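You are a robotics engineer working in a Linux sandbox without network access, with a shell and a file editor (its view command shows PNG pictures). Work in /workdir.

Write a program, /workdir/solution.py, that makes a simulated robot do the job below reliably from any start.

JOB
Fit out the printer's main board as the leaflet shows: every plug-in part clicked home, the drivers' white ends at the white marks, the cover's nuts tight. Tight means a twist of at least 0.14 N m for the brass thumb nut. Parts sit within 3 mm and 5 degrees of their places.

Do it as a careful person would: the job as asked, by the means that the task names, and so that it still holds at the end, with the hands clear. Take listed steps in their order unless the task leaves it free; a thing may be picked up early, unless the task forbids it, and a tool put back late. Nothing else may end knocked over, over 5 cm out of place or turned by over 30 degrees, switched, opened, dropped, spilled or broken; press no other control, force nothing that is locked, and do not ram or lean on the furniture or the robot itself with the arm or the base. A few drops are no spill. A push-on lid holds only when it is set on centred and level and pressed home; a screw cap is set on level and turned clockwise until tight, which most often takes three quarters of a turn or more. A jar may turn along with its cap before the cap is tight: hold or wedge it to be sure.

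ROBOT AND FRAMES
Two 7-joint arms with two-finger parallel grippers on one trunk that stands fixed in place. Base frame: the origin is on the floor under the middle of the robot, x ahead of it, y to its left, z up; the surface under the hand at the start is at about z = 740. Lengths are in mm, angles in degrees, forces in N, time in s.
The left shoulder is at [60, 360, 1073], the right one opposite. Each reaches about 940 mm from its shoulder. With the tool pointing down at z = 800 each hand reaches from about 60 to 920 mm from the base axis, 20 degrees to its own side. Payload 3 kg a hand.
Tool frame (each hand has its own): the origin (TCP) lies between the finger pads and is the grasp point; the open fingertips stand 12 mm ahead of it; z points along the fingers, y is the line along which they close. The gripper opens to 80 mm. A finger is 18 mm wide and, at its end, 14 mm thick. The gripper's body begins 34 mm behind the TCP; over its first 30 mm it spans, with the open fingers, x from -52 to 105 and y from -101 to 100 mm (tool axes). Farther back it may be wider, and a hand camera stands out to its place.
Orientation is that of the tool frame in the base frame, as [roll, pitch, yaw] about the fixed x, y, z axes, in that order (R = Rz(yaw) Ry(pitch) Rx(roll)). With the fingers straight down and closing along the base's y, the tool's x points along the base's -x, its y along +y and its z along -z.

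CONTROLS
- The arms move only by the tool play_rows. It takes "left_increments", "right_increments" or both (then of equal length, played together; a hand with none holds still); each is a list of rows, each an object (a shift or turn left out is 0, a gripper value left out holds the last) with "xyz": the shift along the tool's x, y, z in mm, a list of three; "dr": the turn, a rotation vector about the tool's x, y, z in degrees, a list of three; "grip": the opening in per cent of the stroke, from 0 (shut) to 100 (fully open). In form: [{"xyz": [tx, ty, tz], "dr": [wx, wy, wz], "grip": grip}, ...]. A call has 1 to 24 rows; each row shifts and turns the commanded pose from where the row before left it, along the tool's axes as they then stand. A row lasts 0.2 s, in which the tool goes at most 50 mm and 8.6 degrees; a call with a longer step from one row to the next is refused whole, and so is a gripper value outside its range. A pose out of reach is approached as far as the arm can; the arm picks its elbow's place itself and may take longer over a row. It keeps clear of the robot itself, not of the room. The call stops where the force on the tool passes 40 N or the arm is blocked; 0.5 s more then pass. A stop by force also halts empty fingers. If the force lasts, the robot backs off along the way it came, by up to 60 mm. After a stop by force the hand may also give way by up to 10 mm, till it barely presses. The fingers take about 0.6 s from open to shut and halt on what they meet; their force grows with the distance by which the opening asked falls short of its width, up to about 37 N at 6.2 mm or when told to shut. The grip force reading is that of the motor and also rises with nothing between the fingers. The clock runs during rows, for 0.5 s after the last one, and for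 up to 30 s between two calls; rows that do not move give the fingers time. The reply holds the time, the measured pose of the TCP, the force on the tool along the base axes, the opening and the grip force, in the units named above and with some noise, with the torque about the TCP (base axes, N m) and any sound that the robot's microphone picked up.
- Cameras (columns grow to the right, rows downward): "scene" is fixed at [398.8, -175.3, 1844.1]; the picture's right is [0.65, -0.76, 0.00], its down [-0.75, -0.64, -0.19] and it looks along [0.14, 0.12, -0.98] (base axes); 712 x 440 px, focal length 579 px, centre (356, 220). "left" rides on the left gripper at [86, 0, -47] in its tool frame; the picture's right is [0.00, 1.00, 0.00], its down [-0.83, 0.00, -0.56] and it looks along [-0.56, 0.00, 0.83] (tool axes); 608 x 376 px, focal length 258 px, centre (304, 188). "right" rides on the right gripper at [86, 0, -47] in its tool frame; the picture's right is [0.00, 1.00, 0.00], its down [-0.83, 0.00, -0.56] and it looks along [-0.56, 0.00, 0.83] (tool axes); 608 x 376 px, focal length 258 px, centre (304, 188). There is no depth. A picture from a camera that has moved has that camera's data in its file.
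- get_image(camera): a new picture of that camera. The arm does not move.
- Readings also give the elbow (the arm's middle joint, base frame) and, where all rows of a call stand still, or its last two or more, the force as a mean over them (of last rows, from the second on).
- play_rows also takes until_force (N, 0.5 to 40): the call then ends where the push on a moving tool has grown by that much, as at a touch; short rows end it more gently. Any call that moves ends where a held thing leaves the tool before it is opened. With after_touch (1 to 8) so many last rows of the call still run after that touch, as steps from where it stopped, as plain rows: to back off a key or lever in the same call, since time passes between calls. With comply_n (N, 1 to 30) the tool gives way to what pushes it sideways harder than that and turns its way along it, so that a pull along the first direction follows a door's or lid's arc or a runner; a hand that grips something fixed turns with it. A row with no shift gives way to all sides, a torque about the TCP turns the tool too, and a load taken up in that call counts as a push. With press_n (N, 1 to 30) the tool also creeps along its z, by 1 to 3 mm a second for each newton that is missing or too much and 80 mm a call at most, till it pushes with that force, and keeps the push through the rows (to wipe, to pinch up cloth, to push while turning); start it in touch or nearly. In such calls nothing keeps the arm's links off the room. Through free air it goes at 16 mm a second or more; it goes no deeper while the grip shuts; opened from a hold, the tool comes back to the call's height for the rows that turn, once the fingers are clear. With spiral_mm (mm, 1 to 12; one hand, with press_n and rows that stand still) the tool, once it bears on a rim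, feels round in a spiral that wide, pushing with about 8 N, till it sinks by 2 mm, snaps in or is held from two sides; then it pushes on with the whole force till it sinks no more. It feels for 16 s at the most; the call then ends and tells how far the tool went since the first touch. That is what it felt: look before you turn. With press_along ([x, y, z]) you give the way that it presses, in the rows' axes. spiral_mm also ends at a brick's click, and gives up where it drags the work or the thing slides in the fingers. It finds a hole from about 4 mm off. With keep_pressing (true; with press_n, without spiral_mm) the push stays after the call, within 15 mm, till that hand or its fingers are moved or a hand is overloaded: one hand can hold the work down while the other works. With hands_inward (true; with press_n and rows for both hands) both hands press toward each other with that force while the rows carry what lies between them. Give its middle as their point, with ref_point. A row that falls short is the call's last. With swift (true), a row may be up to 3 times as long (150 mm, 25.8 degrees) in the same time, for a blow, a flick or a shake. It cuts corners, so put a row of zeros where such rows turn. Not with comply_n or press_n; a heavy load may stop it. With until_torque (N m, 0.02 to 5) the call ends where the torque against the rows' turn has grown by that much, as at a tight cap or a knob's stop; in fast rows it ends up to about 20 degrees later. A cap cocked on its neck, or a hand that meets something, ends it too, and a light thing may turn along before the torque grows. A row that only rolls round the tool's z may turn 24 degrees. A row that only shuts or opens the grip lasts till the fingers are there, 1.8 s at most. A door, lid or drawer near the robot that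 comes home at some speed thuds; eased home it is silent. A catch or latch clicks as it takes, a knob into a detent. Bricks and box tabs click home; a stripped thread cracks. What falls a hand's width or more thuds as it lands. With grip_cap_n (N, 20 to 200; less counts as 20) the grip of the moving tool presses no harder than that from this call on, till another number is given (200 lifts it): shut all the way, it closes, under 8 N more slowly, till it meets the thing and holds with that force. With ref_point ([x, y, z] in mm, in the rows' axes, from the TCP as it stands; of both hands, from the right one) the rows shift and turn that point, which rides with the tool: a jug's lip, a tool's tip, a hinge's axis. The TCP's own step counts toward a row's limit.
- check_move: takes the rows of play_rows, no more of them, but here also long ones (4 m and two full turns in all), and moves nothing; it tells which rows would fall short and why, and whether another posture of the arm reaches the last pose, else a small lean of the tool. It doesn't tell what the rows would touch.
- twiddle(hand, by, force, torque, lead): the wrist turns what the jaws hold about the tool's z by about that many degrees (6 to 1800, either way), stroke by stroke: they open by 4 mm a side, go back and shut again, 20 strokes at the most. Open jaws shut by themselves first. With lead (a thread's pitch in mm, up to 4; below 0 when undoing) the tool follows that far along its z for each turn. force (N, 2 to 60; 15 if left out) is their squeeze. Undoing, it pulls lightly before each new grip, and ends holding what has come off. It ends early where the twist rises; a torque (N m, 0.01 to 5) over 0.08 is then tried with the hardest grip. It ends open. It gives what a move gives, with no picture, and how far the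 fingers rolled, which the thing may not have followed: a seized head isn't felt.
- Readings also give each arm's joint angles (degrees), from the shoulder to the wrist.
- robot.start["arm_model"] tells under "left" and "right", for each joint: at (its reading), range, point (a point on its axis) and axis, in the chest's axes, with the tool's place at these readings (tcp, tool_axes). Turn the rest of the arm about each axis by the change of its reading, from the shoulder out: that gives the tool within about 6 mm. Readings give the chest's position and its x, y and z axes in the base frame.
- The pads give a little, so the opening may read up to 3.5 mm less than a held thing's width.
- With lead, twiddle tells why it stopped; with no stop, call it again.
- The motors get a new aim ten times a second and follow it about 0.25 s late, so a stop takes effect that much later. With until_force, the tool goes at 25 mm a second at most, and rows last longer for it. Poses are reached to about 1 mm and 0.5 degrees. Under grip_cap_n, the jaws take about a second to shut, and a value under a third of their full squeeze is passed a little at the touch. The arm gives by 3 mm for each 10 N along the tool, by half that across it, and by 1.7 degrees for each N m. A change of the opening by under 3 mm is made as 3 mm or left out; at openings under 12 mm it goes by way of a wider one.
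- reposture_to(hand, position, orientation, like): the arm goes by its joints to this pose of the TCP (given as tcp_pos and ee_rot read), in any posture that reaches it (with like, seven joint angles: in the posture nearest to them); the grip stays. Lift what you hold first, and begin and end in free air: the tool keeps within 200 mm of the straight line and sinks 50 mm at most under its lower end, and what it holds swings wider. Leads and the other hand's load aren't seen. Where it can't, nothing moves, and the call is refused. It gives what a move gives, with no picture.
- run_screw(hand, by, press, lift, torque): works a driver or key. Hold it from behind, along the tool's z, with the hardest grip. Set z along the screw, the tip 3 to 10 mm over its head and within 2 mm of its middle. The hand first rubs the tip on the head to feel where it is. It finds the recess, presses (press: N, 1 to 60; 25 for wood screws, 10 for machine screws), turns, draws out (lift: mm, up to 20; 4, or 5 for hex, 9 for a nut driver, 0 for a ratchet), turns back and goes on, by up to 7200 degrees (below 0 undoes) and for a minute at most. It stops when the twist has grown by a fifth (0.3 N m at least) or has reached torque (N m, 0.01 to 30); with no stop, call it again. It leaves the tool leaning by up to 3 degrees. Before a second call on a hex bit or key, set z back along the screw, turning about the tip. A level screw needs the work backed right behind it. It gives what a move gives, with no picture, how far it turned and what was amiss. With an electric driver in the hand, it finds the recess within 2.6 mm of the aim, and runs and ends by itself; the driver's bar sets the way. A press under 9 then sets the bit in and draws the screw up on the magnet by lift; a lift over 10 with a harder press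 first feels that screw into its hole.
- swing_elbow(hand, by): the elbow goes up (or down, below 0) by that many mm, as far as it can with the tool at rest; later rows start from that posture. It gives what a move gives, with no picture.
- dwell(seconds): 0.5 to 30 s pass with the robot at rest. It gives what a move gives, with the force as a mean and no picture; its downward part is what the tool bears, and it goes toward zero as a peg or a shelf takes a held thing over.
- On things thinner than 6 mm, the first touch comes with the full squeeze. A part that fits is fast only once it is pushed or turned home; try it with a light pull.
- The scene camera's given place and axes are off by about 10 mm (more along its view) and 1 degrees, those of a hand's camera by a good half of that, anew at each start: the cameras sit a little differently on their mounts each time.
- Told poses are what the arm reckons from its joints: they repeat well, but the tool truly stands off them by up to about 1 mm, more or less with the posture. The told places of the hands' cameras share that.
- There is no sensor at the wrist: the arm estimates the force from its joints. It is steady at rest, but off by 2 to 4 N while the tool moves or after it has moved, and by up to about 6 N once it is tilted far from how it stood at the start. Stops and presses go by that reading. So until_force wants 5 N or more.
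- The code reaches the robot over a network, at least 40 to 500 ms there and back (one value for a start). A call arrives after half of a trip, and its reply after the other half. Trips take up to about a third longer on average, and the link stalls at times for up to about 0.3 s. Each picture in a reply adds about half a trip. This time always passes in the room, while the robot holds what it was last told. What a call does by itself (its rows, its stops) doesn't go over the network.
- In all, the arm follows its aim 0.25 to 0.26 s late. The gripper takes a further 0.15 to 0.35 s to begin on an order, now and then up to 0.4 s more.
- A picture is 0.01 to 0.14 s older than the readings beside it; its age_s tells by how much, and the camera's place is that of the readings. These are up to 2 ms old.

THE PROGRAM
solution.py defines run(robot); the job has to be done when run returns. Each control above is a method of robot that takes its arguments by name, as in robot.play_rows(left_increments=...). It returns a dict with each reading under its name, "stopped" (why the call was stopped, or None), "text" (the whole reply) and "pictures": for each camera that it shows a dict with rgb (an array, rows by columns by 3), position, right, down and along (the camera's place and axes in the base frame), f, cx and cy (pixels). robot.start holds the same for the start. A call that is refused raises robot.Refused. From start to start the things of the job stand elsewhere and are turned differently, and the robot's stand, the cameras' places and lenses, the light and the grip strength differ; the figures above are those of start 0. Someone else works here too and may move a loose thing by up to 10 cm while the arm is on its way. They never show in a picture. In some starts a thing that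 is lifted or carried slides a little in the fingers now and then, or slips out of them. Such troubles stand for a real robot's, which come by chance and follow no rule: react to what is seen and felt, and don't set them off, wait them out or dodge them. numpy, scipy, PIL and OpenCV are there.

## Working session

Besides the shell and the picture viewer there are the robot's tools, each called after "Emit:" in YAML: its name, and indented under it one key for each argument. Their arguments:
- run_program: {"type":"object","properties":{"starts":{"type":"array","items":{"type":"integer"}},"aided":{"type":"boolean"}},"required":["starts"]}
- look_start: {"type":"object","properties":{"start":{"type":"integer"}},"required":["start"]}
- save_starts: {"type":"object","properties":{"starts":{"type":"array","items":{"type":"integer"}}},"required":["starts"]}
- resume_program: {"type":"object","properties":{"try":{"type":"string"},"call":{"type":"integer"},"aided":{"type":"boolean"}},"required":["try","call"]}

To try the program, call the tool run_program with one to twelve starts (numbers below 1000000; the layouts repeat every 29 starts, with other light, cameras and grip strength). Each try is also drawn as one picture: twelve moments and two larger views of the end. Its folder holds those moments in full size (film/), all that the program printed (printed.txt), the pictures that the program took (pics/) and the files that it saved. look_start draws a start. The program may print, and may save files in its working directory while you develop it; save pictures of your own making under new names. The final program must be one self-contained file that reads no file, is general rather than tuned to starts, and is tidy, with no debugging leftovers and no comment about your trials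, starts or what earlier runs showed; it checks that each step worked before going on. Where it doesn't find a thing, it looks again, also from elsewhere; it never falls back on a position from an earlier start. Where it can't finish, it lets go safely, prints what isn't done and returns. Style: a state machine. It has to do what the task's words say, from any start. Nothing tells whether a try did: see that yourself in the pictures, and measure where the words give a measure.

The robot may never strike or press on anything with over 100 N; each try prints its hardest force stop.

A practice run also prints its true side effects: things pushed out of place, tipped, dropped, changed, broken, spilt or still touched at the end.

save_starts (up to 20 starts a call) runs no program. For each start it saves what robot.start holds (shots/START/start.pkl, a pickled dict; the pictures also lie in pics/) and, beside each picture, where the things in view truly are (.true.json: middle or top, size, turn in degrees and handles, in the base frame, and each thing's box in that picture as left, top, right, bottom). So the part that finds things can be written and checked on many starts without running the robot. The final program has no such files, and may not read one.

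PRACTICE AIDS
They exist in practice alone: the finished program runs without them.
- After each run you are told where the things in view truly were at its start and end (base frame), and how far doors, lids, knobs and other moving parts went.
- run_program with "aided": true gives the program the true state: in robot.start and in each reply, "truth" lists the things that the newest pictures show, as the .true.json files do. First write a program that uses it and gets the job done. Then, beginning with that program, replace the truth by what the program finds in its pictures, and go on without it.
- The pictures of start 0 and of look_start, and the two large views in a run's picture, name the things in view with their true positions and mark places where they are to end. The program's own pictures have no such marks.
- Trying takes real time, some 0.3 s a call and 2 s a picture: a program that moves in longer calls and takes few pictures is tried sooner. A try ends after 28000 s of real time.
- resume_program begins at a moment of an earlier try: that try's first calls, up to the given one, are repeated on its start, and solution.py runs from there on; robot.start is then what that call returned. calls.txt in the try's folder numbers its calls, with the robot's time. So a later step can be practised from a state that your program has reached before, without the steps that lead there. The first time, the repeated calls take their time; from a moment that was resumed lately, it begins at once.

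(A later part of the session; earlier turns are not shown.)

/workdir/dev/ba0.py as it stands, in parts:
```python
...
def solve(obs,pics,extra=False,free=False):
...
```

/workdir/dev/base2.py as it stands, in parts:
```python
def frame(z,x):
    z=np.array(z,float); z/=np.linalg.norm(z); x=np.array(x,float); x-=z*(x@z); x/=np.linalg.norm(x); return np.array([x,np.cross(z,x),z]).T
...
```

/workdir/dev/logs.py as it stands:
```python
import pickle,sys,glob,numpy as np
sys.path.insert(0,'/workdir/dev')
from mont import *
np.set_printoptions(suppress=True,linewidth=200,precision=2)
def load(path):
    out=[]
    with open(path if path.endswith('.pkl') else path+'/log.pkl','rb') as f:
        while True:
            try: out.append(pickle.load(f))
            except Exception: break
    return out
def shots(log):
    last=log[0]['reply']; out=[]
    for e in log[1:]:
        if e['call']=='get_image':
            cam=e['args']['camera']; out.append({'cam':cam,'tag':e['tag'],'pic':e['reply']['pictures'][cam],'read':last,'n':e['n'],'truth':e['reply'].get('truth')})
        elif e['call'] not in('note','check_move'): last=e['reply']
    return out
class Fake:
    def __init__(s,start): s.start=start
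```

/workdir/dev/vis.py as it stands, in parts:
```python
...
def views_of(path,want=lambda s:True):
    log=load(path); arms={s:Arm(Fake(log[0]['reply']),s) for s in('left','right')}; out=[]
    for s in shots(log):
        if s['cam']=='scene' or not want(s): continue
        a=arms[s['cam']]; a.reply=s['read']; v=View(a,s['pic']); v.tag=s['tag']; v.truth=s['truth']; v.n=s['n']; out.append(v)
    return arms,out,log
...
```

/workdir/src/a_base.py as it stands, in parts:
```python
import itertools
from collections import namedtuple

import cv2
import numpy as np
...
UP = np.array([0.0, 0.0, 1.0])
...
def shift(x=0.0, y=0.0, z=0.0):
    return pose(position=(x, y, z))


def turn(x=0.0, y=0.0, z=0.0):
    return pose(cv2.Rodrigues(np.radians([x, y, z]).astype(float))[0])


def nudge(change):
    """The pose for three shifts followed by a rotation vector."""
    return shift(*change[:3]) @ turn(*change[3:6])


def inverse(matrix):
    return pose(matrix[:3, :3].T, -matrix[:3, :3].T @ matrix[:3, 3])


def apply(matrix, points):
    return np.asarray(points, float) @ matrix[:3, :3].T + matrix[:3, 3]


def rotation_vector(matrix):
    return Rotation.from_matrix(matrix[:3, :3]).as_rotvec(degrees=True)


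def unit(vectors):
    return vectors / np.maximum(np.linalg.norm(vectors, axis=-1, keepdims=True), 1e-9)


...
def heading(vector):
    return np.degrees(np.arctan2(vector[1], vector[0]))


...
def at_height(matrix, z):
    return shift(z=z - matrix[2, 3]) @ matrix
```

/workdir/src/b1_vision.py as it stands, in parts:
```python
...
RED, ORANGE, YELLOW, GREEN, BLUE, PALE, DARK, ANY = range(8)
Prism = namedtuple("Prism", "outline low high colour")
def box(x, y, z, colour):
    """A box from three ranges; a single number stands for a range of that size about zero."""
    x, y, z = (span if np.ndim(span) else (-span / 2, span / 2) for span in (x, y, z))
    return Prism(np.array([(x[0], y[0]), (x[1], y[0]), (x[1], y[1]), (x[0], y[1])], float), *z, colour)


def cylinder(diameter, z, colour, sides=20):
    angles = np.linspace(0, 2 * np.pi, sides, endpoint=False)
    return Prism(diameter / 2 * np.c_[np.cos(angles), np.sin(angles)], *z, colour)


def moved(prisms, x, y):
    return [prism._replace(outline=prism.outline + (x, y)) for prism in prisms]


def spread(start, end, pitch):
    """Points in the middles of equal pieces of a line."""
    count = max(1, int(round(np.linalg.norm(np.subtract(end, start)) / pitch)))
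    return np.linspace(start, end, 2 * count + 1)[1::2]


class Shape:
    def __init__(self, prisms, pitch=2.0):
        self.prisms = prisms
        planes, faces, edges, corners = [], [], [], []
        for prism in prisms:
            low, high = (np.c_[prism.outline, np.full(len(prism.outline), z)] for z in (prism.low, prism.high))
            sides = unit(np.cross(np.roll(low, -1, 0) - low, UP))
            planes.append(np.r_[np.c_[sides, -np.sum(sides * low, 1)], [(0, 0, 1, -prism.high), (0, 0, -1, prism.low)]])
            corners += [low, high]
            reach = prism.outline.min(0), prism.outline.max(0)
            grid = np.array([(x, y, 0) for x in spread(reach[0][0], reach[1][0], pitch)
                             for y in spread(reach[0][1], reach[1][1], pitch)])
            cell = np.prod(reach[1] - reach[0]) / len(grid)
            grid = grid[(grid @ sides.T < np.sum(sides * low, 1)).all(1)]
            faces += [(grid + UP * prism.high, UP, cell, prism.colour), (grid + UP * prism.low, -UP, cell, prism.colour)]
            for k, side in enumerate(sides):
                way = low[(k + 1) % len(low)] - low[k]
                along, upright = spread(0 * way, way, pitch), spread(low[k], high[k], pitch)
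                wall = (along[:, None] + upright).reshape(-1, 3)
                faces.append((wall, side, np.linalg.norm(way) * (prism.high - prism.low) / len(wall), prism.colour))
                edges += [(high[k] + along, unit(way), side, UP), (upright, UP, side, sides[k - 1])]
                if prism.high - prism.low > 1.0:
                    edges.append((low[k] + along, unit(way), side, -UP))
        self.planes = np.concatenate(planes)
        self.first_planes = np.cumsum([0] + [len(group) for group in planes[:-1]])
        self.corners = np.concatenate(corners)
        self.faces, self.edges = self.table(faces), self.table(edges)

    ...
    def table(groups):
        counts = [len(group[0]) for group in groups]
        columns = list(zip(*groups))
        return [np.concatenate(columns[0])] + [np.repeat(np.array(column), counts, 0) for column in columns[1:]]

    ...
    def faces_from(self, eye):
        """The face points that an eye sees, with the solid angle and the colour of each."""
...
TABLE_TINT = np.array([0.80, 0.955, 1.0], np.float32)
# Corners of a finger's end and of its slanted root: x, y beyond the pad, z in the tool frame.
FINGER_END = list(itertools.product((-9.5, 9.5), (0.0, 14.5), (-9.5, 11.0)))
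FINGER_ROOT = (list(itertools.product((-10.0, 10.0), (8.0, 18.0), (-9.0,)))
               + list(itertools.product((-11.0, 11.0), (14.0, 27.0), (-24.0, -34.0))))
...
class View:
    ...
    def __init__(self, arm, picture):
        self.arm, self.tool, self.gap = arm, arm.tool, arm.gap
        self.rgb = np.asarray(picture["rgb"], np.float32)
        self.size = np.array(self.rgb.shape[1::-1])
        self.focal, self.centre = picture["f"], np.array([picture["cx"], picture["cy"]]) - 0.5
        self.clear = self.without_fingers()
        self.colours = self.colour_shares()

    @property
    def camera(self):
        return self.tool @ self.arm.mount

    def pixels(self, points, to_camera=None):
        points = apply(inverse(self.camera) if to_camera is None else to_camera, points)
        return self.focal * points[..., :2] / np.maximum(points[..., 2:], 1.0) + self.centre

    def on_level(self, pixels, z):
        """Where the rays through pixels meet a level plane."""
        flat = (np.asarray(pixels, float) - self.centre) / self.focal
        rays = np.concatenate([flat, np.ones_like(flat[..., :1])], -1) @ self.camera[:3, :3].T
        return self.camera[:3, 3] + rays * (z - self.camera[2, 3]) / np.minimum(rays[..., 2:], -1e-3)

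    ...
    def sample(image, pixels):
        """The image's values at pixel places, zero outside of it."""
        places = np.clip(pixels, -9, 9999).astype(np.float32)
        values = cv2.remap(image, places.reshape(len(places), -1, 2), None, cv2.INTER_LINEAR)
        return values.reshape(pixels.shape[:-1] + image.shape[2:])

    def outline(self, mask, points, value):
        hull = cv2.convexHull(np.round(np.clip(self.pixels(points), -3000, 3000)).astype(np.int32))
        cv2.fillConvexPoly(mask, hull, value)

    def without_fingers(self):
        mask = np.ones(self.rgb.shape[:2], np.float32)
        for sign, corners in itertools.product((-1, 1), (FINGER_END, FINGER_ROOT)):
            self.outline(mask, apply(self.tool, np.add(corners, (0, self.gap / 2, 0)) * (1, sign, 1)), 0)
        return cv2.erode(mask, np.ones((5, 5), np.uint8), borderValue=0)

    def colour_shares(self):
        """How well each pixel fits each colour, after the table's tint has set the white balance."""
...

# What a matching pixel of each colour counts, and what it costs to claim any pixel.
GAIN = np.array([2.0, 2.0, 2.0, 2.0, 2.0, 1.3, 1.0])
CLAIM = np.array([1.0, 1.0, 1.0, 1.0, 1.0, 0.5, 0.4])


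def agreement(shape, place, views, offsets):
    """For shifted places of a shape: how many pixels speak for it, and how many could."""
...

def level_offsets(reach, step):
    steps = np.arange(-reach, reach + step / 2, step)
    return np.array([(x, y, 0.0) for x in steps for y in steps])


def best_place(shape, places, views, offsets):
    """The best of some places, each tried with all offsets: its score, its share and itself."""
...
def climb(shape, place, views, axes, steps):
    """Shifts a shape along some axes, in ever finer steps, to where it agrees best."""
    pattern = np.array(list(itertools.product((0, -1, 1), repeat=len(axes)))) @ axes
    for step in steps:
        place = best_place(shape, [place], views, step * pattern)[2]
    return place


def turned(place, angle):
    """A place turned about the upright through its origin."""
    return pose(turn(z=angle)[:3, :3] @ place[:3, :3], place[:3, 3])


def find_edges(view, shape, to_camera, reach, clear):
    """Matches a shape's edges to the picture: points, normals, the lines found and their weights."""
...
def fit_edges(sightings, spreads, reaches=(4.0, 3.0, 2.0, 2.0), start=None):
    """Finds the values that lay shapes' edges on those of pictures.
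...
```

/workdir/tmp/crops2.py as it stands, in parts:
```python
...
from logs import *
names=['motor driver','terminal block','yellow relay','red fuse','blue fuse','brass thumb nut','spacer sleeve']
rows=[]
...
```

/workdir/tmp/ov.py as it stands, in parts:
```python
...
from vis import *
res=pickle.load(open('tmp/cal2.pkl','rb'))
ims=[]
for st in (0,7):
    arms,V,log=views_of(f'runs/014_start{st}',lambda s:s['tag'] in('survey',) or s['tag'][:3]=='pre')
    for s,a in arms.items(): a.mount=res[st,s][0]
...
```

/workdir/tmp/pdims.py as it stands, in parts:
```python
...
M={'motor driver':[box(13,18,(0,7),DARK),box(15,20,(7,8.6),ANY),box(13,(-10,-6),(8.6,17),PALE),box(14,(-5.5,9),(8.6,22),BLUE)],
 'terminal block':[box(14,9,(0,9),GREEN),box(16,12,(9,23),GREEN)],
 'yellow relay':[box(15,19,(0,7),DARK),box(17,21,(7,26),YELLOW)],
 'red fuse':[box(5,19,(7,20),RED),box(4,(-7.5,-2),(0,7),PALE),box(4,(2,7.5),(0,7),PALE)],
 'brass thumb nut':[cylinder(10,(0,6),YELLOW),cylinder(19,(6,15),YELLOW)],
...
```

View /workdir/tmp/m.png

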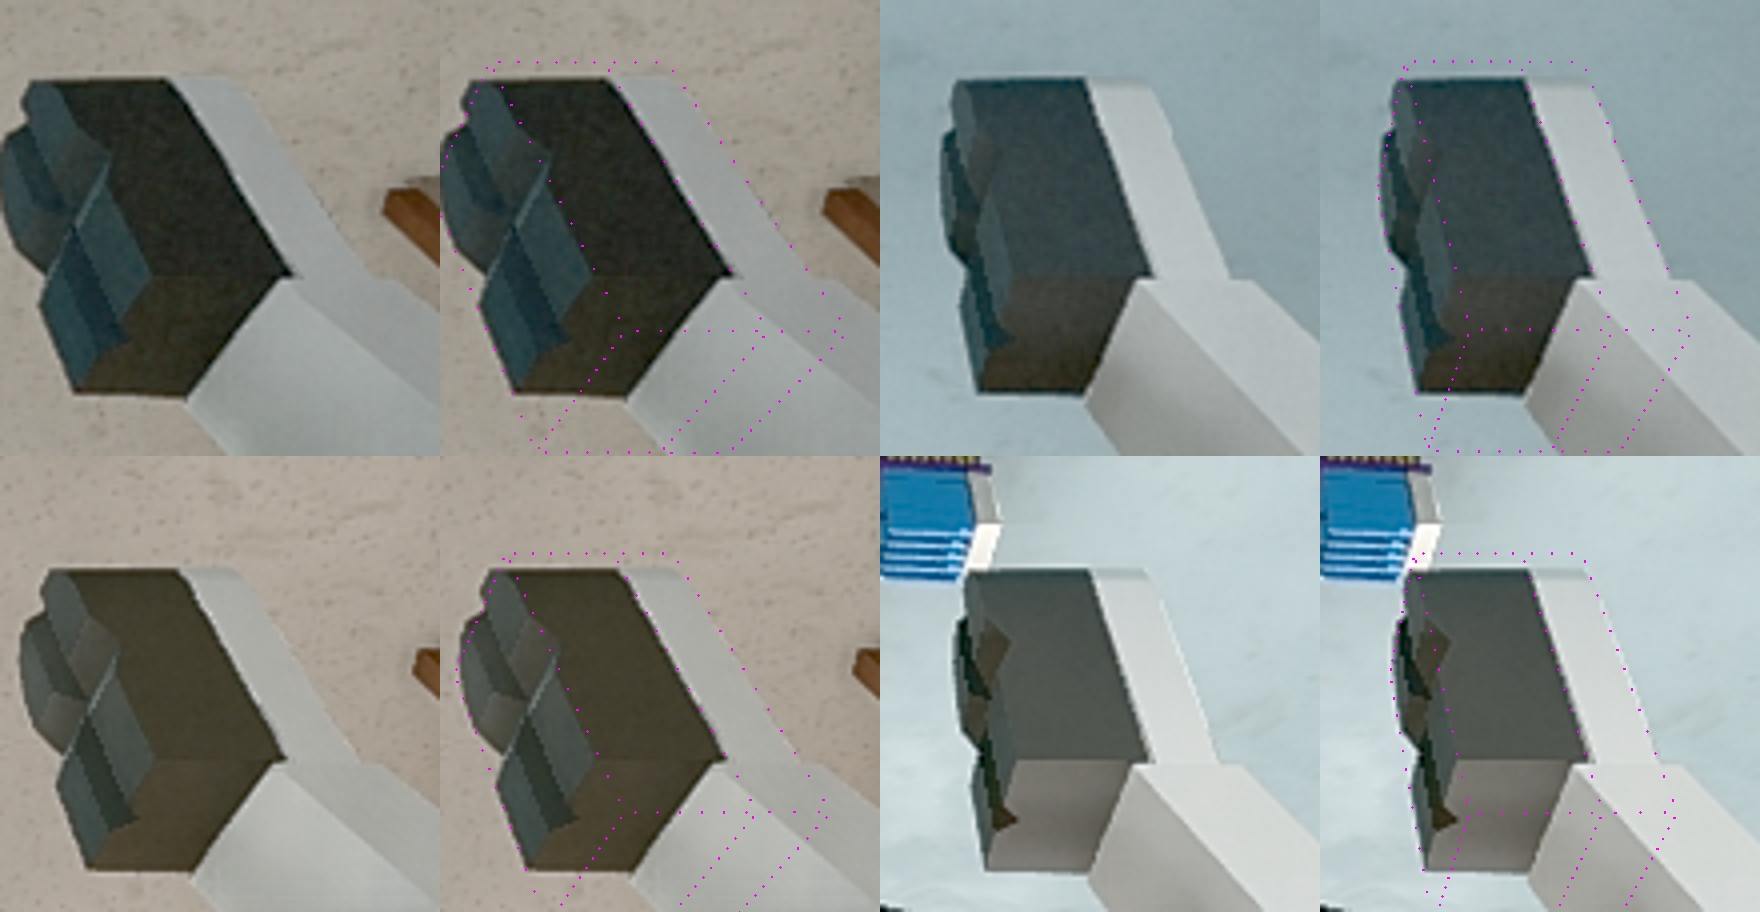

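```bash
cd /workdir; cat > tmp/fing.py <<'E'
import sys; sys.path.insert(0,'dev')
from dims import *
res=pickle.load(open('tmp/cal2.pkl','rb'))
L=np.array([[(9,2,9.6),(9,8,9.6)],[(9,9,8),(9,9,-4)],[(7,8.7,-5),(-8,8.7,-5)],[(-9,1.5,-5),(-9,7.5,-5)]],float)
ax=[2,1,1,2]
class Lines:
    def __init__(s,a,b): s.p=spread(a,b,.5); s.d=np.tile(unit(b-a),(len(s.p),1))
    def edges_from(s,eye): return s.p,s.d
D={}
for st in [0,2,4,6,7,13,16,20,22,25,27]:
    arms,V,log=views_of(f'runs/014_start{st}',lambda s:s['tag']=='cal')
    for v in V: v.colours=None
    for s,a in arms.items(): D[st,s]=[v for v in V if v.arm is a]
X={k:np.zeros(3) for k in D}
one=np.ones((376,608),np.float32)
for it,reach in enumerate((8,6,4,3,3,2,2,2)):
    rows=[];R=[];W=[];K=list(D)
    for n,k in enumerate(K):
        for v in D[k]:
            T=inverse(shift(*X[k])@res[k][0])
            for sg in(1,-1):
                for j,(a,b) in enumerate(L):
                    a2,b2=[(p+(0,v.gap/2,0))*(1,sg,1) for p in(a,b)]
                    pts,nrm,lines,w=find_edges(v,Lines(a2,b2),T,reach,one)
                    m=lambda P: np.sum(v.pixels(P,T)*nrm,1)-lines
                    r=m(pts); G=np.stack([(m(pts+s)-r)/.01 for s in .01*np.eye(3)],1)
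                    t=np.linalg.norm(pts-a2,axis=1)/np.linalg.norm(b2-a2); A=np.zeros((len(r),8+3*len(K)))
                    g=G[:,ax[j]]*(sg if ax[j]==1 else 1); A[:,2*j]=g*(1-t); A[:,2*j+1]=g*t; A[:,8+3*n:11+3*n]=-G
                    rows.append(A);R.append(r);W.append(w/(1+(r/(.5*reach))**2)**2)
    A,R,W=map(np.concatenate,(rows,R,W)); x0=np.r_[np.zeros(8),np.concatenate([X[k] for k in K])]; pr=np.r_[np.full(8,1e-3),np.ones(3*len(K))]
    d=-np.linalg.solve((A.T*W)@A+np.diag(pr),(A.T*W)@R+pr*x0)
    for j in range(4): L[j,:,ax[j]]+=d[2*j:2*j+2]
    for n,k in enumerate(K): X[k]+=d[8+3*n:11+3*n]
    print(reach,np.sqrt((W*R**2).sum()/W.sum()).round(2),end='; ')
print(); print(L.round(2).tolist())
for k in K: print(k,X[k],'board z',res[k][1][2,3].round(2),(res[k][1][2,3]-X[k][2]).round(2))
E
python tmp/fing.py
```

```text
8 1.14; 6 0.41; 4 0.32; 3 0.29; 3 0.29; 2 0.26; 2 0.26; 2 0.26; 
[[[9.0, 2.0, 10.52], [9.0, 8.0, 10.64]], [[9.0, 9.32, 8.0], [9.0, 9.39, -4.0]], [[7.0, 7.96, -5.0], [-8.0, 7.97, -5.0]], [[-9.0, 1.5, -4.27], [-9.0, 7.5, -4.43]]]
(0, 'left') [0.31 0.11 0.9 ] board z 756.56 755.66
(0, 'right') [ 0.2  -0.    0.66] board z 756.17 755.51
(2, 'left') [ 0.75 -0.13  0.06] board z 756.4 756.35
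(2, 'right') [ 0.28 -0.11  0.51] board z 757.05 756.54
(4, 'left') [-0.08  0.06  0.81] board z 756.65 755.85
(4, 'right') [0.12 0.12 2.76] board z 758.43 755.67
(6, 'left') [ 0.49 -0.06  0.41] board z 755.68 755.27
(6, 'right') [ 0.27 -0.1   0.02] board z 755.78 755.76
(7, 'left') [0.38 0.02 0.83] board z 756.54 755.7
(7, 'right') [ 0.55  0.1  -0.12] board z 754.94 755.05
(13, 'left') [0.62 0.16 0.64] board z 756.25 755.6
(13, 'right') [ 0.45 -0.13  0.84] board z 756.49 755.64
(16, 'left') [ 0.7  -0.44  2.79] board z 758.41 755.63
(16, 'right') [0.48 0.05 0.1 ] board z 756.44 756.34
(20, 'left') [0.43 0.14 0.5 ] board z 756.33 755.82
(20, 'right') [0.23 0.12 0.74] board z 756.48 755.74
(22, 'left') [ 0.26 -0.26  0.1 ] board z 756.74 756.64
(22, 'right') [ 0.23 -0.14  0.08] board z 755.98 755.9
(25, 'left') [ 0.41 -0.03  1.26] board z 757.15 755.89
(25, 'right') [ 0.04 -0.15  0.24] board z 755.88 755.64
(27, 'left') [ 0.16 -0.13 -0.1 ] board z 755.57 755.67
(27, 'right') [ 0.29 -0.08  0.68] board z 756.54 755.86
```

```bash
cd /workdir; python - <<'E'
import re
s=open('src/b1_vision.py').read()
s=s.replace('''def moved(prisms, x, y):
    return [prism._replace(outline=prism.outline + (x, y)) for prism in prisms]
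''','''def moved(prisms, place):
    """The prisms at a place that leaves them upright."""
    return [Prism(prism.outline @ place[:2, :2].T + place[:2, 3], prism.low + place[2, 3], prism.high + place[2, 3],
                  prism.colour) for prism in prisms]
''')
s=s.replace('''            reach = prism.outline.min(0), prism.outline.max(0)
            grid = np.array([(x, y, 0) for x in spread(reach[0][0], reach[1][0], pitch)
                             for y in spread(reach[0][1], reach[1][1], pitch)])
''','''            reach = prism.outline.min(0), prism.outline.max(0)
            mesh = max(pitch, min(reach[1] - reach[0]) / 16)
            grid = np.array([(x, y, 0) for x in spread(reach[0][0], reach[1][0], mesh)
                             for y in spread(reach[0][1], reach[1][1], mesh)])
''')
a=s.index('# What a matching pixel'); b=s.index('def level_offsets')
s=s[:a]+'''def agreement(shape, place, views, offsets=np.zeros((1, 3))):
    """For shifted places of a shape: how many pixels speak for it, and how many could."""
    score, most = np.zeros(len(offsets)), np.full(len(offsets), 1e-6)
    for view in views:
        points, angles, colours = shape.faces_from(apply(inverse(place), view.camera[:3, 3]))
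        rows, columns = view.cells(apply(place, points) + offsets[:, None])
        weights = view.clear[rows, columns] * angles * view.focal ** 2
        score += np.sum(weights * view.evidence[rows, columns, colours], 1)
        most += weights @ (GAIN - CLAIM)[colours]
    return score, most


'''+s[b:]
s=s.replace('''# Corners of a finger's end''','''# What a matching pixel of each colour counts, and what it costs to claim any pixel.
GAIN = np.array([200, 200, 200, 200, 200, 130, 100], np.float32)
CLAIM = np.array([100, 100, 100, 100, 100, 50, 40], np.float32)
# Corners of a finger's end''')
s=s.replace('''        self.colours = self.colour_shares()
''','''        self.evidence = ((GAIN * self.colour_shares() - CLAIM) * self.clear[..., None]).astype(np.int8)
''')
s=s.replace('''    def on_level(self''','''    def cells(self, points):
        """The rows and columns of points; those outside the picture fall on its border, which is masked."""
        pixels = np.clip(self.pixels(points) + 0.5, 0, self.size - 1).astype(int)
        return pixels[..., 1], pixels[..., 0]

    def on_level(self''')
s=s.replace('''    def without_fingers(self):''','''    def silhouette(self, prisms, place, rim):
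        """A mask of the pixels that prisms cover, widened by a rim."""
        mask = np.zeros(self.rgb.shape[:2], np.uint8)
        for prism in prisms:
            self.outline(mask, apply(place, [(x, y, z) for x, y in prism.outline for z in (prism.low, prism.high)]), 1)
        return cv2.dilate(mask, np.ones((2 * rim + 1, 2 * rim + 1), np.uint8)) > 0

    def explain(self, prisms, place):
        """Takes the colours of a known thing out of the evidence for others."""
        for colour in {prism.colour for prism in prisms} - {ANY}:
            mask = self.silhouette([prism for prism in prisms if prism.colour == colour], place, 1)
            layer = self.evidence[..., colour]
            layer[mask] = np.minimum(layer[mask], 0)

    def without_fingers(self):''')
s=s.replace("FINGER_END = list(itertools.product((-9.5, 9.5), (0.0, 14.5), (-9.5, 11.0)))","FINGER_END = list(itertools.product((-9.5, 9.5), (0.0, 14.5), (-6.0, 11.0)))")
s=s.replace("itertools.product((-10.0, 10.0), (8.0, 18.0), (-9.0,))","itertools.product((-10.0, 10.0), (7.0, 17.0), (-5.0,))")
open('src/b1_vision.py','w').write(s)
E
cat > src/b2_models.py <<'E'


# ---------------------------------------------------------------------------------------------
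# The parts, the board and what else stands on the table
# ---------------------------------------------------------------------------------------------

UPRIGHT, INVERTED, ON_SIDE, ON_END, ON_OTHER_END = turn(), turn(x=180), turn(y=90), turn(x=90), turn(x=-90)


class Kind:
    """A kind of part. Its frame has the origin under its foot, z up as fitted and y as the fingers close.

    period: the turn about z after which it looks the same, zero if it is round
    rests: the ways it can lie on the table
    hold: the height of the TCP over its foot when it is held for fitting
    split: the height at which two hands meet when one passes it to the other
    """

    def __init__(self, name, colour, prisms, period, rests, hold, split):
        self.name, self.colour, self.period, self.rests = name, colour, period, rests
        self.hold, self.split = hold, split
        body = next(prism for prism in prisms if prism.colour == colour)
        self.middle = np.r_[0.0, 0.0, (body.low + body.high) / 2]
        self.shape, self.rough = Shape(prisms, max(1.0, np.ptp(prisms[-1].outline) / 50)), Shape(prisms, 3.0)
        self.size = np.ptp(Shape([p for p in prisms if np.ptp(p.outline) < 50]).corners, axis=0)


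def fuse(name, colour):
    blades = [box(0.6, span, (0.2, 6.9), PALE) for span in ((-7.3, -2.0), (2.0, 7.3))]
    return Kind(name, colour, [box(4.6, 18.7, (6.9, 19.8), colour)] + blades, 180,
                [ON_SIDE, ON_END, INVERTED, UPRIGHT], 26.0, 13.0)


DRIVER = Kind("driver", BLUE, [box(13.4, (-5.5, 9.0), (8.8, 21.3), BLUE), box(13.8, (-9.8, -5.5), (8.8, 19.6), PALE),
                               box(15.0, 19.7, (7.8, 8.8), ANY), box(12.4, 17.4, (0.0, 7.8), DARK)],
              360, [UPRIGHT, ON_SIDE, ON_END, ON_OTHER_END, INVERTED], 23.0, 13.5)
RELAY = Kind("relay", YELLOW, [box(16.7, 20.7, (7.8, 25.2), YELLOW), box(14.4, 18.4, (0.0, 7.8), DARK)],
             180, [UPRIGHT, ON_SIDE, ON_END, INVERTED], 26.0, 15.5)
TERMINAL = Kind("terminal block", GREEN, [box(15.2, 12.1, (9.8, 22.3), GREEN), box(13.5, 8.6, (0.0, 9.8), GREEN)],
                180, [UPRIGHT, ON_SIDE, ON_END, INVERTED], 24.0, 15.0)
RED_FUSE, BLUE_FUSE = fuse("red fuse", RED), fuse("blue fuse", BLUE)
SLEEVE = Kind("sleeve", ORANGE, [cylinder(12.0, (0.0, 39.8), ORANGE)], 0, [UPRIGHT, ON_SIDE], 38.0, 24.0)
COVER = Kind("cover", DARK, [box(39.6, 39.6, (3.7, 23.4), DARK), box(169.8, 119.8, (0.0, 3.7), ANY)],
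             180, [UPRIGHT], 21.0, None)
NUT = Kind("nut", YELLOW, [cylinder(19.3, (5.0, 14.9), YELLOW), cylinder(10.7, (0.0, 5.0), YELLOW)],
           0, [UPRIGHT, INVERTED, ON_SIDE], 16.0, 10.0)
SMALL_KINDS = [DRIVER, RELAY, TERMINAL, RED_FUSE, BLUE_FUSE, SLEEVE, NUT]

# A seat: the pose of a fitted part on the board, and how far above it the part first meets the board.
Seat = namedtuple("Seat", "kind place entry")
BOARD_HEIGHT, POST_HEIGHT = 16.2, 50.5
POSTS = [(50.0, 75.0), (-50.0, -75.0), (50.0, -75.0), (-50.0, 75.0)]


def seat(kind, x, y, z, entry):
    return Seat(kind, shift(x, y, z) @ turn(z=-90), entry)


# The leaflet's steps in their order.
STEPS = [[seat(DRIVER, 20, y, 0, 7.2) for y in (56, 28, 0, -28, -56)],
         [seat(RELAY, -28, -50, 0, 7.5)],
         [seat(BLUE_FUSE, -28, -22, -0.5, 9.8)],
         [seat(RED_FUSE, -28, -3, -0.5, 9.8)],
         [seat(TERMINAL, -28, y, 0, 9.0) for y in (24, 52)],
         [seat(SLEEVE, x, y, 0, POST_HEIGHT) for x, y in POSTS],
         [seat(COVER, 0, 0, 40, POST_HEIGHT - 40)],
         [seat(NUT, x, y, 43, POST_HEIGHT - 43) for x, y in POSTS]]


def bare_board():
    prisms = [box(136.3, 186.2, (-15.7, -8.0), GREEN), box(120.0, 170.0, (-1.0, 0.0), GREEN),
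              box(23.7, 233.3, (-15.7, -12.3), GREEN)]
    label = {colour: box((-23.3, -14.9), 14.5, (0.0, 0.1), colour) for colour in (RED, BLUE)}
    sockets = {DRIVER: [box(22.4, 17.3, (0.0, 6.9), DARK), box((-19.35, -13.9), 16.4, (0.0, 0.1), PALE)],
               RELAY: [box(24.0, 20.0, (0.0, 7.3), PALE)],
               TERMINAL: [box(13.9, 18.9, (0.0, 8.8), GREEN)],
               RED_FUSE: [box(24.0, 10.7, (0.0, 9.4), RED), label[RED]],
               BLUE_FUSE: [box(24.0, 10.7, (0.0, 9.4), BLUE), label[BLUE]],
               SLEEVE: [cylinder(4.9, (0.0, POST_HEIGHT), ANY, 8)]}
    for kind, place, _ in itertools.chain(*STEPS):
        prisms += moved(sockets.get(kind, []), shift(*place[:2, 3]))
    return Shape(prisms, 3.0)


BOARD = bare_board()
TRAY = Shape([box(97.4, 169.0, (0.0, 5.8), PALE)]
             + [box((-37.0, -14.0), (y - 4.5, y + 4.5), (5.8, 14.0), ANY) for y in (-30, 30)]
             + [box((26.0, 30.0), (y - 2.0, y + 2.0), (5.8, 21.0), ANY) for y in (-66, -22, 22, 66)], 3.0)
# The leaflet's front: its frame has the origin in the middle of its foot and leans back with it.
LEAFLET = Shape([box((0.0, 2.0), 420.0, (0.0, 350.0), PALE)], 7.0)
LEAFLET_FOOT = Shape([box((0.0, 2.0), 420.0, (0.0, 110.0), PALE)], 10.0)
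LEAFLET_LEAN = turn(y=19)


class PadLines:
    """The crisp edges of the two finger pads, in the tool frame."""
    SEGMENTS = np.array([[(8.64, 2.0, 10.35), (8.64, 8.0, 10.4)], [(8.64, 9.32, 8.0), (8.64, 9.39, -4.0)],
                         [(7.0, 7.97, -5.2), (-8.0, 7.97, -5.2)], [(-9.36, 1.5, -4.5), (-9.36, 7.5, -4.6)]])

    def __init__(self, gap):
        segments = np.concatenate([(self.SEGMENTS + (0, gap / 2, 0)) * (1, sign, 1) for sign in (-1, 1)])
        self.edges = Shape.table([(spread(start, end, 0.2), unit(end - start)) for start, end in segments])

    def edges_from(self, _):
        return self.edges
E
cat > src/b3_scene.py <<'E'


# ---------------------------------------------------------------------------------------------
# Finding things in pictures
# ---------------------------------------------------------------------------------------------

TABLE_ABOUT = 740.0


def from_above(views, corner, size, z, cell, blur):
    """The mean evidence for each colour on a level plane, and the plane's points. Rows run along x."""
    x, y = np.meshgrid(*(corner[k] + np.arange(0, size[k], cell) for k in (0, 1)), indexing="ij")
    points = np.stack([x, y, np.full_like(x, z)], -1)
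    total, seen = np.zeros(x.shape + (len(GAIN),), np.float32), np.zeros(x.shape, np.float32)
    for view in views:
        cells = view.cells(points)
        total += view.evidence[cells]
        seen += view.clear[cells]
    mean = total / (np.maximum(seen, 2)[..., None] * (GAIN - CLAIM))
    return cv2.blur(mean, tuple(int(side / cell) // 2 * 2 + 1 for side in blur[::-1])), points


def highest(values, points):
    return points[np.unravel_index(np.argmax(values), values.shape)]


def seeing(views, point, count):
    """The views that have a point nearest to their middle."""
    return sorted(views, key=lambda view: np.linalg.norm(view.pixels(point) - view.centre))[:count]


def find_board(views):
    """The rough pose of the board, or None."""
    maps = [from_above(views, (300, -500), (700, 1000), TABLE_ABOUT + 8, 4.0, (side, side)) for side in (120, 230)]
    middle = highest((maps[0][0] - maps[1][0])[..., GREEN], maps[0][1]) + UP * (BOARD_HEIGHT - 8)
    views = seeing(views, middle, 2)
    place = shift(*middle)
    for yaws, reach, step in ((range(0, 180, 15), 32, 8), (range(0, 360, 180), 8, 4), (range(-9, 10, 3), 6, 3)):
        _, share, place = best_place(BOARD, [turned(place, yaw) for yaw in yaws], views, level_offsets(reach, step))
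    return place if share > 0.4 else None


def calibrate(arm, views, board):
    """Corrects the place of an arm's camera; returns the board's pose as this arm reckons it, and the fit."""
    for steps in ((6, 6, 4, 4, 2, 2), (2, 2, 1, 1, 0.5)):
        rows, offsets = [0.1 * np.eye(6)], [np.zeros(6)]
        for view in views:
            axes = view.camera[:3, :3].T * [[1], [1], [2]]
            offsets.append((climb(BOARD, board, [view], axes, steps) - board)[:3, 3])
            rows.append(np.c_[-view.camera[:3, :3], np.eye(3)])
        rough = np.linalg.lstsq(np.concatenate(rows), np.concatenate(offsets), rcond=None)[0]
        arm.mount, board = arm.mount @ shift(*rough[:3]), shift(*rough[3:]) @ board
        board = best_place(BOARD, [turned(board, yaw) for yaw in range(-7, 8)], views, level_offsets(1, 1))[2]

    def board_before(view):
        return lambda values: inverse(view.camera @ nudge(values)) @ board @ shift(*values[6:9]) @ turn(z=values[9])

    spreads = [5, 5, 5, 1, 1, 1, 5, 5, 5, 2]
    sightings = [(view, BOARD, board_before(view), view.clear) for view in views]
    values, _ = fit_edges(sightings, spreads, (5.0, 4.0, 3.0, 2.0))
    pads = [(view, PadLines(view.gap), lambda values: inverse(arm.mount @ nudge(values)), np.ones_like(view.clear))
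            for view in views]
    values, share = fit_edges(sightings + pads, spreads, (8.0, 5.0, 3.0, 2.0, 2.0), values)
    arm.mount = arm.mount @ nudge(values)
    return board @ shift(*values[6:9]) @ turn(z=values[9]), share


def fit_place(shape, place, views, spreads, reaches, masks=None):
    """Shifts a shape along, and turns it about, the base's axes till its edges fit. Gives its pose and the fit."""
    middle = apply(place, shape.corners).mean(0)

    def moved_by(values):
        return shift(*middle) @ nudge(values) @ shift(*-middle) @ place

    def before(view):
        to_camera = inverse(view.camera)
        return lambda values: to_camera @ moved_by(values)

    masks = masks or [view.clear for view in views]
    values, share = fit_edges([(view, shape, before(view), mask) for view, mask in zip(views, masks)], spreads, reaches)
    return moved_by(values), share


def find_leaflet(views, board):
    """The pose of the leaflet, which stands behind the board, or None."""
    foot = board @ shift(200, 0, -BOARD_HEIGHT)
    views = seeing(views, foot[:3, 3], 4)
    place = foot @ LEAFLET_LEAN
    for yaws, reach, step in ((range(-12, 13, 4), 80, 10), (range(-3, 4), 12, 4)):
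        _, share, place = best_place(LEAFLET_FOOT, [turned(place, yaw) for yaw in yaws], views, level_offsets(reach, step))
    return fit_place(LEAFLET_FOOT, place, views, [5, 5, 0.1, 0.01, 2, 2], (8.0, 5.0, 3.0))[0] if share > 0.2 else None


def find_tray(views, board):
    """The pose of the tray, which lies to the left of the board, or None."""
    level = board[2, 3] - BOARD_HEIGHT
    votes, points = from_above(views, board[:2, 3] + (-200, 100), (400, 400), level + 6, 4.0, (100, 170))
    place = at_height(shift(*highest(votes[..., PALE], points)), level)
    views = seeing(views, place[:3, 3], 4)
    for yaws, reach, step in ((range(-40, 41, 10), 24, 8), (range(-6, 7, 2), 6, 3)):
        _, share, place = best_place(TRAY, [turned(place, yaw) for yaw in yaws], views, level_offsets(reach, step))
    return fit_place(TRAY, place, views, [4, 4, 0.1, 0.01, 0.01, 3], (5.0, 3.0, 2.0))[0] if share > 0.3 else None


class Part:
    """A loose part where it was last seen."""

    def __init__(self, kind, place, score=0.0, share=1.0):
        self.kind, self.place, self.score, self.share = kind, place, score, share

    @property
    def centre(self):
        return apply(self.place, self.kind.middle)

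    @property
    def bottom(self):
        return apply(self.place, self.kind.shape.corners)[:, 2].min()

    @property
    def upright(self):
        return self.place[2, 2] > 0.8


def resting(kind, rotation, point):
    """The pose of a part that is turned in a given way and rests on a point."""
    place = rotation @ shift(*-kind.middle)
    return shift(*point) @ shift(z=-apply(place, kind.shape.corners)[:, 2].min()) @ place


def guesses(kind, views, point, rests):
    """For each way of resting near a point, the pose that suits the colours best."""
    for rest in rests:
        period = 360 if rest[2, 2] ** 2 < 0.5 and kind is not SLEEVE else kind.period or (180 * (rest is ON_SIDE))
        places = [resting(kind, turn(z=yaw) @ rest, point) for yaw in range(0, max(period, 1), 20)]
        place = best_place(kind.rough, places, views, level_offsets(8, 2.7))[2]
        place = climb(kind.rough, place, views, np.eye(3), (2.0, 2.0, 1.0))
        middle = shift(*apply(place, kind.middle))
        places = [middle @ turn(z=yaw) @ inverse(middle) @ place for yaw in (range(-15, 16, 5) if period else (0,))]
        score, share, place = best_place(kind.shape, places, views, level_offsets(1.0, 1.0))
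        yield Part(kind, place, score, share)


def settle(part, views, floor):
    """Fits a part to the edges of close pictures; one that lies about flat on its floor is laid on it."""
    kind = part.kind
    place, fit = fit_place(kind.shape, part.place, views, [3, 3, 3, 6, 6, 10], (5.0, 4.0, 3.0, 2.0, 2.0))
    axis = np.argmax(abs(place[2, :3])) if kind.period or abs(place[2, 2]) > 0.7 else None
    upward = place[:3, axis] * np.sign(place[2, axis]) if axis is not None else unit(UP - place[2, 2] * place[:3, 2])
    middle = shift(*apply(place, kind.middle))
    level = Part(kind, middle @ turn(*np.degrees(np.cross(upward, UP))) @ inverse(middle) @ place)
    if upward[2] > np.cos(np.radians(6.0)) and abs(level.bottom - floor) < 2.0:
        flat, flat_fit = fit_place(kind.shape, shift(z=floor - level.bottom) @ level.place, views,
                                   [2, 2, 0.1, 0.001, 0.001, 5], (3.0, 2.0, 2.0))
        if flat_fit > fit - 0.1:
            place, fit = flat, flat_fit
    score, most = agreement(kind.shape, place, views)
    return Part(kind, place, score[0] * (0.5 + fit), score[0] / most[0])


def find_small_parts(views, corner, size, table, floor_at, all_rests):
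    """The small parts in a rectangle of the table, roughly placed."""
    maps = [from_above(views, corner, size, table + height, 3.0, (9, 9)) for height in (4, 11, 18, 28)]
    votes, points = np.max([votes for votes, _ in maps], 0), maps[0][1]
    found = []
    for colour in (RED, ORANGE, YELLOW, GREEN, BLUE):
        layer = cv2.GaussianBlur(votes[..., colour], (0, 0), 1.0)
        for point in points[(layer > 0.12) & (layer == cv2.dilate(layer, np.ones((7, 7), np.uint8)))]:
            point = np.r_[point[:2], floor_at(point)]
            near = seeing(views, point, 3)
            found.append(max((guess for kind in SMALL_KINDS if kind.colour == colour for guess in
                              guesses(kind, near, point, kind.rests if all_rests else kind.rests[:2])),
                             key=lambda part: part.score))
    parts = []
    for part in sorted(found, key=lambda part: -part.share):
        score, most = agreement(part.kind.shape, part.place, seeing(views, part.centre, 3))
        part.share = score[0] / most[0]
        if part.share > 0.3:
            parts.append(part)
            for view in views:
                view.explain(part.kind.shape.prisms, part.place)
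    return parts


def find_cover(views, corner, size, table):
    """The cover in a rectangle of the table, or None. Its fan shows the place, its clear plate the turn."""
    maps = [from_above(views, corner, size, table + 20, 4.0, (side, side)) for side in (36, 80)]
    point = np.r_[highest((maps[0][0] - maps[1][0])[..., DARK], maps[0][1])[:2], table]
    views = seeing(views, point, 3)
    places = [shift(*point) @ turn(z=yaw) for yaw in range(0, 90, 6)]
    _, share, place = best_place(COVER.rough, places, views, level_offsets(8, 2))
    fits = [fit_place(COVER.shape, turned(place, yaw), views, [3, 3, 0.3, 0.001, 0.001, 5], (8.0, 5.0, 3.0, 2.0, 2.0))
            for yaw in (-5, 0, 5, 85, 90, 95)]
    place, fit = max(fits, key=lambda result: result[1])
    return Part(COVER, place, fit, share) if share > 0.3 and fit > 0.2 else None
E
cat > tmp/cal.py <<'E'
import sys; sys.path.insert(0,'dev')
from vis import *
res={}
for st in [0,2,4,6,7,13,16,20,22,23,25,27]:
    arms,V,log=views_of(f'runs/014_start{st}',lambda s:s['tag'] in('survey','cal'))
    t=time.time(); B=find_board([v for v in V if v.tag=='survey']); t1=time.time()-t
    for s,a in arms.items():
        m0=a.mount; t=time.time()
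        b,share=calibrate(a,[v for v in V if v.tag=='cal' and v.arm is a],B)
        d=inverse(m0)@a.mount; res[st,s]=(a.mount,b)
        print(st,s[0],B[:3,3].round(),round(heading(B[:3,0])),b[:3,3],round(heading(b[:3,0]),2),'share %.2f'%share,'%.1f %.1f'%(t1,time.time()-t))
pickle.dump(res,open('tmp/cal3.pkl','wb'))
E
OMP_NUM_THREADS=1 OPENBLAS_NUM_THREADS=1 python tmp/cal.py
```

```text
0 l [ 633. -125.  756.] 0 [ 630.09 -120.01  755.8 ] 0.0 share 0.80 0.8 4.4
0 r [ 633. -125.  756.] 0 [ 630.09 -119.92  755.72] -0.04 share 0.80 0.8 4.6
2 l [ 628. -119.  756.] 0 [ 630.75 -119.95  756.44] 0.07 share 0.65 0.4 2.7
2 r [ 628. -119.  756.] 0 [ 630.59 -119.61  756.78] -0.05 share 0.70 0.4 3.6
4 l [684.  32. 756.] 0 [680.12  30.49 755.77] -0.09 share 0.77 0.5 3.0
4 r [684.  32. 756.] 0 [679.64  30.42 755.74] 0.13 share 0.70 0.5 3.3
6 l [ 636. -165.  756.] 0 [ 629.77 -169.67  755.27] 0.12 share 0.69 0.7 3.8
6 r [ 636. -165.  756.] 0 [ 629.85 -169.63  755.79] 0.06 share 0.65 0.7 5.0
7 l [ 632. -115.  756.] 0 [ 630.29 -119.9   757.33] 0.01 share 0.66 0.7 4.5
7 r [ 632. -115.  756.] 0 [ 630.15 -119.6   755.07] 0.07 share 0.71 0.7 4.8
13 l [635. -18. 756.] 0 [630.16 -19.98 755.75] 0.02 share 0.82 0.5 3.1
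13 r [635. -18. 756.] 0 [629.94 -19.83 755.82] -0.02 share 0.77 0.5 3.0
16 l [ 688. -168.  756.] 0 [ 671.58 -182.33  713.26] 4.59 share 0.47 0.5 1.1
16 r [ 688. -168.  756.] 0 [ 680.36 -169.96  756.37] -0.03 share 0.72 0.5 3.6
20 l [632. -20. 756.] 0 [630.11 -19.68 755.94] 0.14 share 0.76 0.5 2.9
20 r [632. -20. 756.] 0 [630.08 -20.82 755.96] 0.0 share 0.73 0.5 3.7
22 l [ 632. -123.  756.] 0 [ 630.44 -119.98  756.68] -0.11 share 0.73 0.7 4.1
22 r [ 632. -123.  756.] 0 [ 630.7  -120.25  755.9 ] -0.03 share 0.75 0.7 3.6
23 l [623. -20. 756.] 0 [629.17 -19.48 754.51] -0.16 share 0.76 0.5 3.4
23 r [623. -20. 756.] 0 [629.55 -19.91 755.02] 0.05 share 0.77 0.5 3.8
25 l [624. -72. 756.] 0 [629.94 -70.05 761.84] -0.06 share 0.41 0.5 2.8
25 r [624. -72. 756.] 0 [629.59 -69.89 755.77] 0.15 share 0.69 0.5 3.4
27 l [ 635. -164.  756.] 0 [ 629.94 -169.85  755.68] -0.08 share 0.74 0.4 2.3
27 r [ 635. -164.  756.] 0 [ 629.96 -169.62  756.03] -0.0 share 0.73 0.4 3.3
```

```bash
cd /workdir; python - <<'E'
s=open('src/b3_scene.py').read()
a=s.index('def calibrate'); b=s.index('def fit_place')
s=s[:a]+'''def pad_sightings(arm, views):
    return [(view, PadLines(view.gap), lambda values: inverse(arm.mount @ nudge(values)), np.ones_like(view.clear))
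            for view in views]


def calibrate_on_pads(arm, views):
    """Corrects the place of an arm's camera by where it sees the open fingers."""
    mean = cv2.GaussianBlur(np.mean([view.rgb.mean(2) for view in views], 0), (0, 0), 1.5)
    contrast = np.sqrt(np.hypot(*np.gradient(mean)))
    points = apply(inverse(arm.mount), PadLines(views[0].gap).edges[0][::5])
    offsets = np.concatenate([level_offsets(14, 0.8) + UP * depth for depth in range(-20, 21, 2)])
    scores = views[0].sample(contrast, views[0].pixels(points - offsets[:, None], np.eye(4))).sum(1)
    arm.mount = arm.mount @ shift(*offsets[scores.argmax()])
    values, _ = fit_edges(pad_sightings(arm, views), [2, 2, 2, 0.01, 0.01, 0.3], (5.0, 3.0, 2.0))
    arm.mount = arm.mount @ nudge(values)


def calibrate_on_board(arm, views, board):
    """Corrects the aim of an arm's camera; returns the board's pose as this arm reckons it, and the fit."""
    for steps in ((4, 4, 2, 2), (1, 1, 0.5)):
        board = climb(BOARD, board, views, np.eye(3), steps)
        board = best_place(BOARD, [turned(board, yaw) for yaw in range(-4, 5)], views, level_offsets(1, 1))[2]

    def board_before(view):
        return lambda values: inverse(view.camera @ nudge(values)) @ board @ shift(*values[6:9]) @ turn(z=values[9])

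    sightings = [(view, BOARD, board_before(view), view.clear) for view in views] + pad_sightings(arm, views)
    values, share = fit_edges(sightings, [2, 2, 2, 1, 1, 1, 5, 5, 5, 2], (7.0, 5.0, 4.0, 3.0, 2.0, 2.0))
    arm.mount = arm.mount @ nudge(values)
    return board @ shift(*values[6:9]) @ turn(z=values[9]), share


'''+s[b:]
open('src/b3_scene.py','w').write(s)
s=open('src/b1_vision.py').read()
s=s.replace('''        self.clear = self.without_fingers()
        self.evidence = ((GAIN * self.colour_shares() - CLAIM) * self.clear[..., None]).astype(np.int8)
''','''
    @cached_property
    def evidence(self):
        """What each pixel says for each colour: above zero for it, below zero against it."""
        return ((GAIN * self.colour_shares() - CLAIM) * self.clear[..., None]).astype(np.int8)
''')
s=s.replace('''    def without_fingers(self):
''','''    @cached_property
    def clear(self):
        """One where neither a finger nor the picture's border is."""
''')
open('src/b1_vision.py','w').write(s)
s=open('src/a_base.py').read()
s=s.replace('from collections import namedtuple\n','from collections import namedtuple\nfrom functools import cached_property\n')
open('src/a_base.py','w').write(s)
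E
cat > tmp/cal.py <<'E'
import sys; sys.path.insert(0,'dev')
from vis import *
res={}
for st in [0,2,4,6,7,13,16,20,22,23,25,27]:
    arms,V,log=views_of(f'runs/014_start{st}',lambda s:s['tag'] in('survey','cal'))
    m0={s:a.mount for s,a in arms.items()}; t=time.time()
    for a in arms.values(): calibrate_on_pads(a,[v for v in V if v.tag=='survey' and v.arm is a])
    B=find_board([v for v in V if v.tag=='survey']); t1=time.time()-t
    for s,a in arms.items():
        m1=a.mount; t=time.time(); C=[v for v in V if v.tag=='cal' and v.arm is a]
        b,share=calibrate_on_board(a,C,B)
        d=inverse(m1)@a.mount; res[st,s]=(a.mount,b)
        print(st,s[0],len(C),B[:3,3].round(),b[:3,3],round(heading(b[:3,0]),2),'share %.2f'%share,(inverse(m0[s])@m1)[:3,3].round(),d[:3,3].round(1),rotation_vector(d).round(1),'%.1f %.1f'%(t1,time.time()-t))
pickle.dump(res,open('tmp/cal3.pkl','wb'))
E
export OMP_NUM_THREADS=1 OPENBLAS_NUM_THREADS=1; python tmp/cal.py
```

```text
0 l 8 [ 632. -120.  756.] [ 630.09 -120.01  755.79] 0.0 share 0.80 [-2.  2. 12.] [ 0.7  0.7 -0.3] [ 0.5 -0.3  0.2] 1.0 1.9
0 r 10 [ 632. -120.  756.] [ 630.09 -119.92  755.72] -0.04 share 0.81 [ 5. -1. -0.] [-0.5  0.9 -0.5] [ 0.6  0.2 -0.1] 1.0 2.3
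2 l 8 [ 628. -120.  756.] [ 630.75 -119.95  756.44] 0.07 share 0.65 [-6.  2. -1.] [ 1.3 -0.5  0.1] [-0.3 -0.6  0.3] 1.0 1.8
2 r 10 [ 628. -120.  756.] [ 630.59 -119.61  756.78] -0.05 share 0.71 [  0.   2. -10.] [ 1.  -1.2  0.3] [-0.6 -0.4  0.3] 1.0 2.3
4 l 8 [681.  32. 756.] [680.13  30.49 755.78] -0.09 share 0.77 [-1. -3.  5.] [ 0.8  0.6 -0.3] [ 0.4 -0.4  0.2] 1.1 1.9
4 r 8 [681.  32. 756.] [679.64  30.42 755.73] 0.13 share 0.70 [-0.  6. 10.] [ 1.3  0.1 -0. ] [ 0.1 -0.6  0.3] 1.1 1.8
6 l 7 [ 632. -168.  756.] [ 629.77 -169.67  755.27] 0.12 share 0.69 [ 5. -3. -0.] [-0.7 -0.2 -0. ] [-0.1  0.3 -0.2] 0.9 1.6
6 r 10 [ 632. -168.  756.] [ 629.85 -169.63  755.79] 0.06 share 0.65 [-3. -4. -1.] [ 0.8 -0.1 -0.2] [ 0.  -0.3  0.2] 0.9 2.2
7 l 8 [ 632. -119.  756.] [ 630.3  -119.96  755.78] 0.01 share 0.83 [ 1. -2.  7.] [-0.8  1.2 -0.4] [ 0.7  0.3 -0.2] 0.9 1.8
7 r 10 [ 632. -119.  756.] [ 630.15 -119.6   755.07] 0.07 share 0.71 [-4. -1. -2.] [ 0.7  0.4 -0.2] [ 0.2 -0.3  0.2] 0.9 2.2
13 l 8 [631. -20. 756.] [630.16 -19.98 755.75] 0.02 share 0.83 [  0.  -3. -11.] [ 0.8 -0.4  0.3] [-0.2 -0.3  0.2] 1.0 2.0
13 r 9 [631. -20. 756.] [629.93 -19.83 755.82] -0.02 share 0.77 [-7. -1.  1.] [ 0.2 -0.2  0.1] [-0.1 -0.1  0.1] 1.0 2.1
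16 l 3 [ 681. -169.  756.] [ 680.07 -170.06  755.67] -0.06 share 0.81 [ 3. -2.  7.] [-0.8  0.7 -0.3] [ 0.4  0.3 -0.2] 1.2 0.8
16 r 10 [ 681. -169.  756.] [ 680.37 -169.96  756.37] -0.03 share 0.72 [  1.  -6. -15.] [-0.2  0.1 -0.2] [ 0.1  0.  -0. ] 1.2 2.4
20 l 8 [629. -20. 756.] [630.11 -19.68 755.94] 0.14 share 0.76 [ 0. -1. -1.] [-0.5 -0.2  0.1] [-0.1  0.2 -0.1] 1.0 1.9
20 r 10 [629. -20. 756.] [630.08 -20.82 755.96] 0.01 share 0.74 [ 6. 10.  0.] [ 0.4 -0.4  0.1] [-0.2 -0.2  0.1] 1.0 2.2
22 l 8 [ 629. -120.  756.] [ 630.44 -119.98  756.69] -0.11 share 0.73 [-2. -1.  0.] [ 0.9 -0.3  0.1] [-0.2 -0.4  0.2] 0.9 1.8
22 r 10 [ 629. -120.  756.] [ 630.7  -120.25  755.91] -0.04 share 0.75 [ 2. -1.  6.] [-0.7 -0.4  0.1] [-0.3  0.3 -0.1] 0.9 2.2
23 l 9 [632. -20. 756.] [629.17 -19.48 754.5 ] -0.15 share 0.76 [1. 8. 7.] [ 0.1  0.7 -0.3] [ 0.5 -0.1  0. ] 0.9 2.0
23 r 10 [632. -20. 756.] [629.55 -19.9  755.02] 0.06 share 0.77 [ 6. -3. -0.] [-1.2 -0.7 -1.1] [0.3 0.6 0.6] 0.9 2.2
25 l 8 [628. -68. 756.] [629.98 -70.11 756.09] -0.04 share 0.63 [7. 1. 3.] [-2.9 -1.2  0.3] [-0.8  1.2 -0.6] 0.9 1.8
25 r 10 [628. -68. 756.] [629.59 -69.89 755.77] 0.15 share 0.69 [ 4.  4. -2.] [ 0.4 -0.3  0.1] [-0.1 -0.2  0.1] 0.9 2.1
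27 l 7 [ 632. -168.  756.] [ 629.94 -169.85  755.69] -0.09 share 0.74 [7. 2. 8.] [-2.3 -0.1 -0.1] [-0.   1.  -0.5] 0.9 1.5
27 r 10 [ 632. -168.  756.] [ 629.96 -169.62  756.02] -0.0 share 0.73 [-4. -3.  3.] [1.4 0.2 0. ] [ 0.1 -0.6  0.4] 0.9 2.1
```

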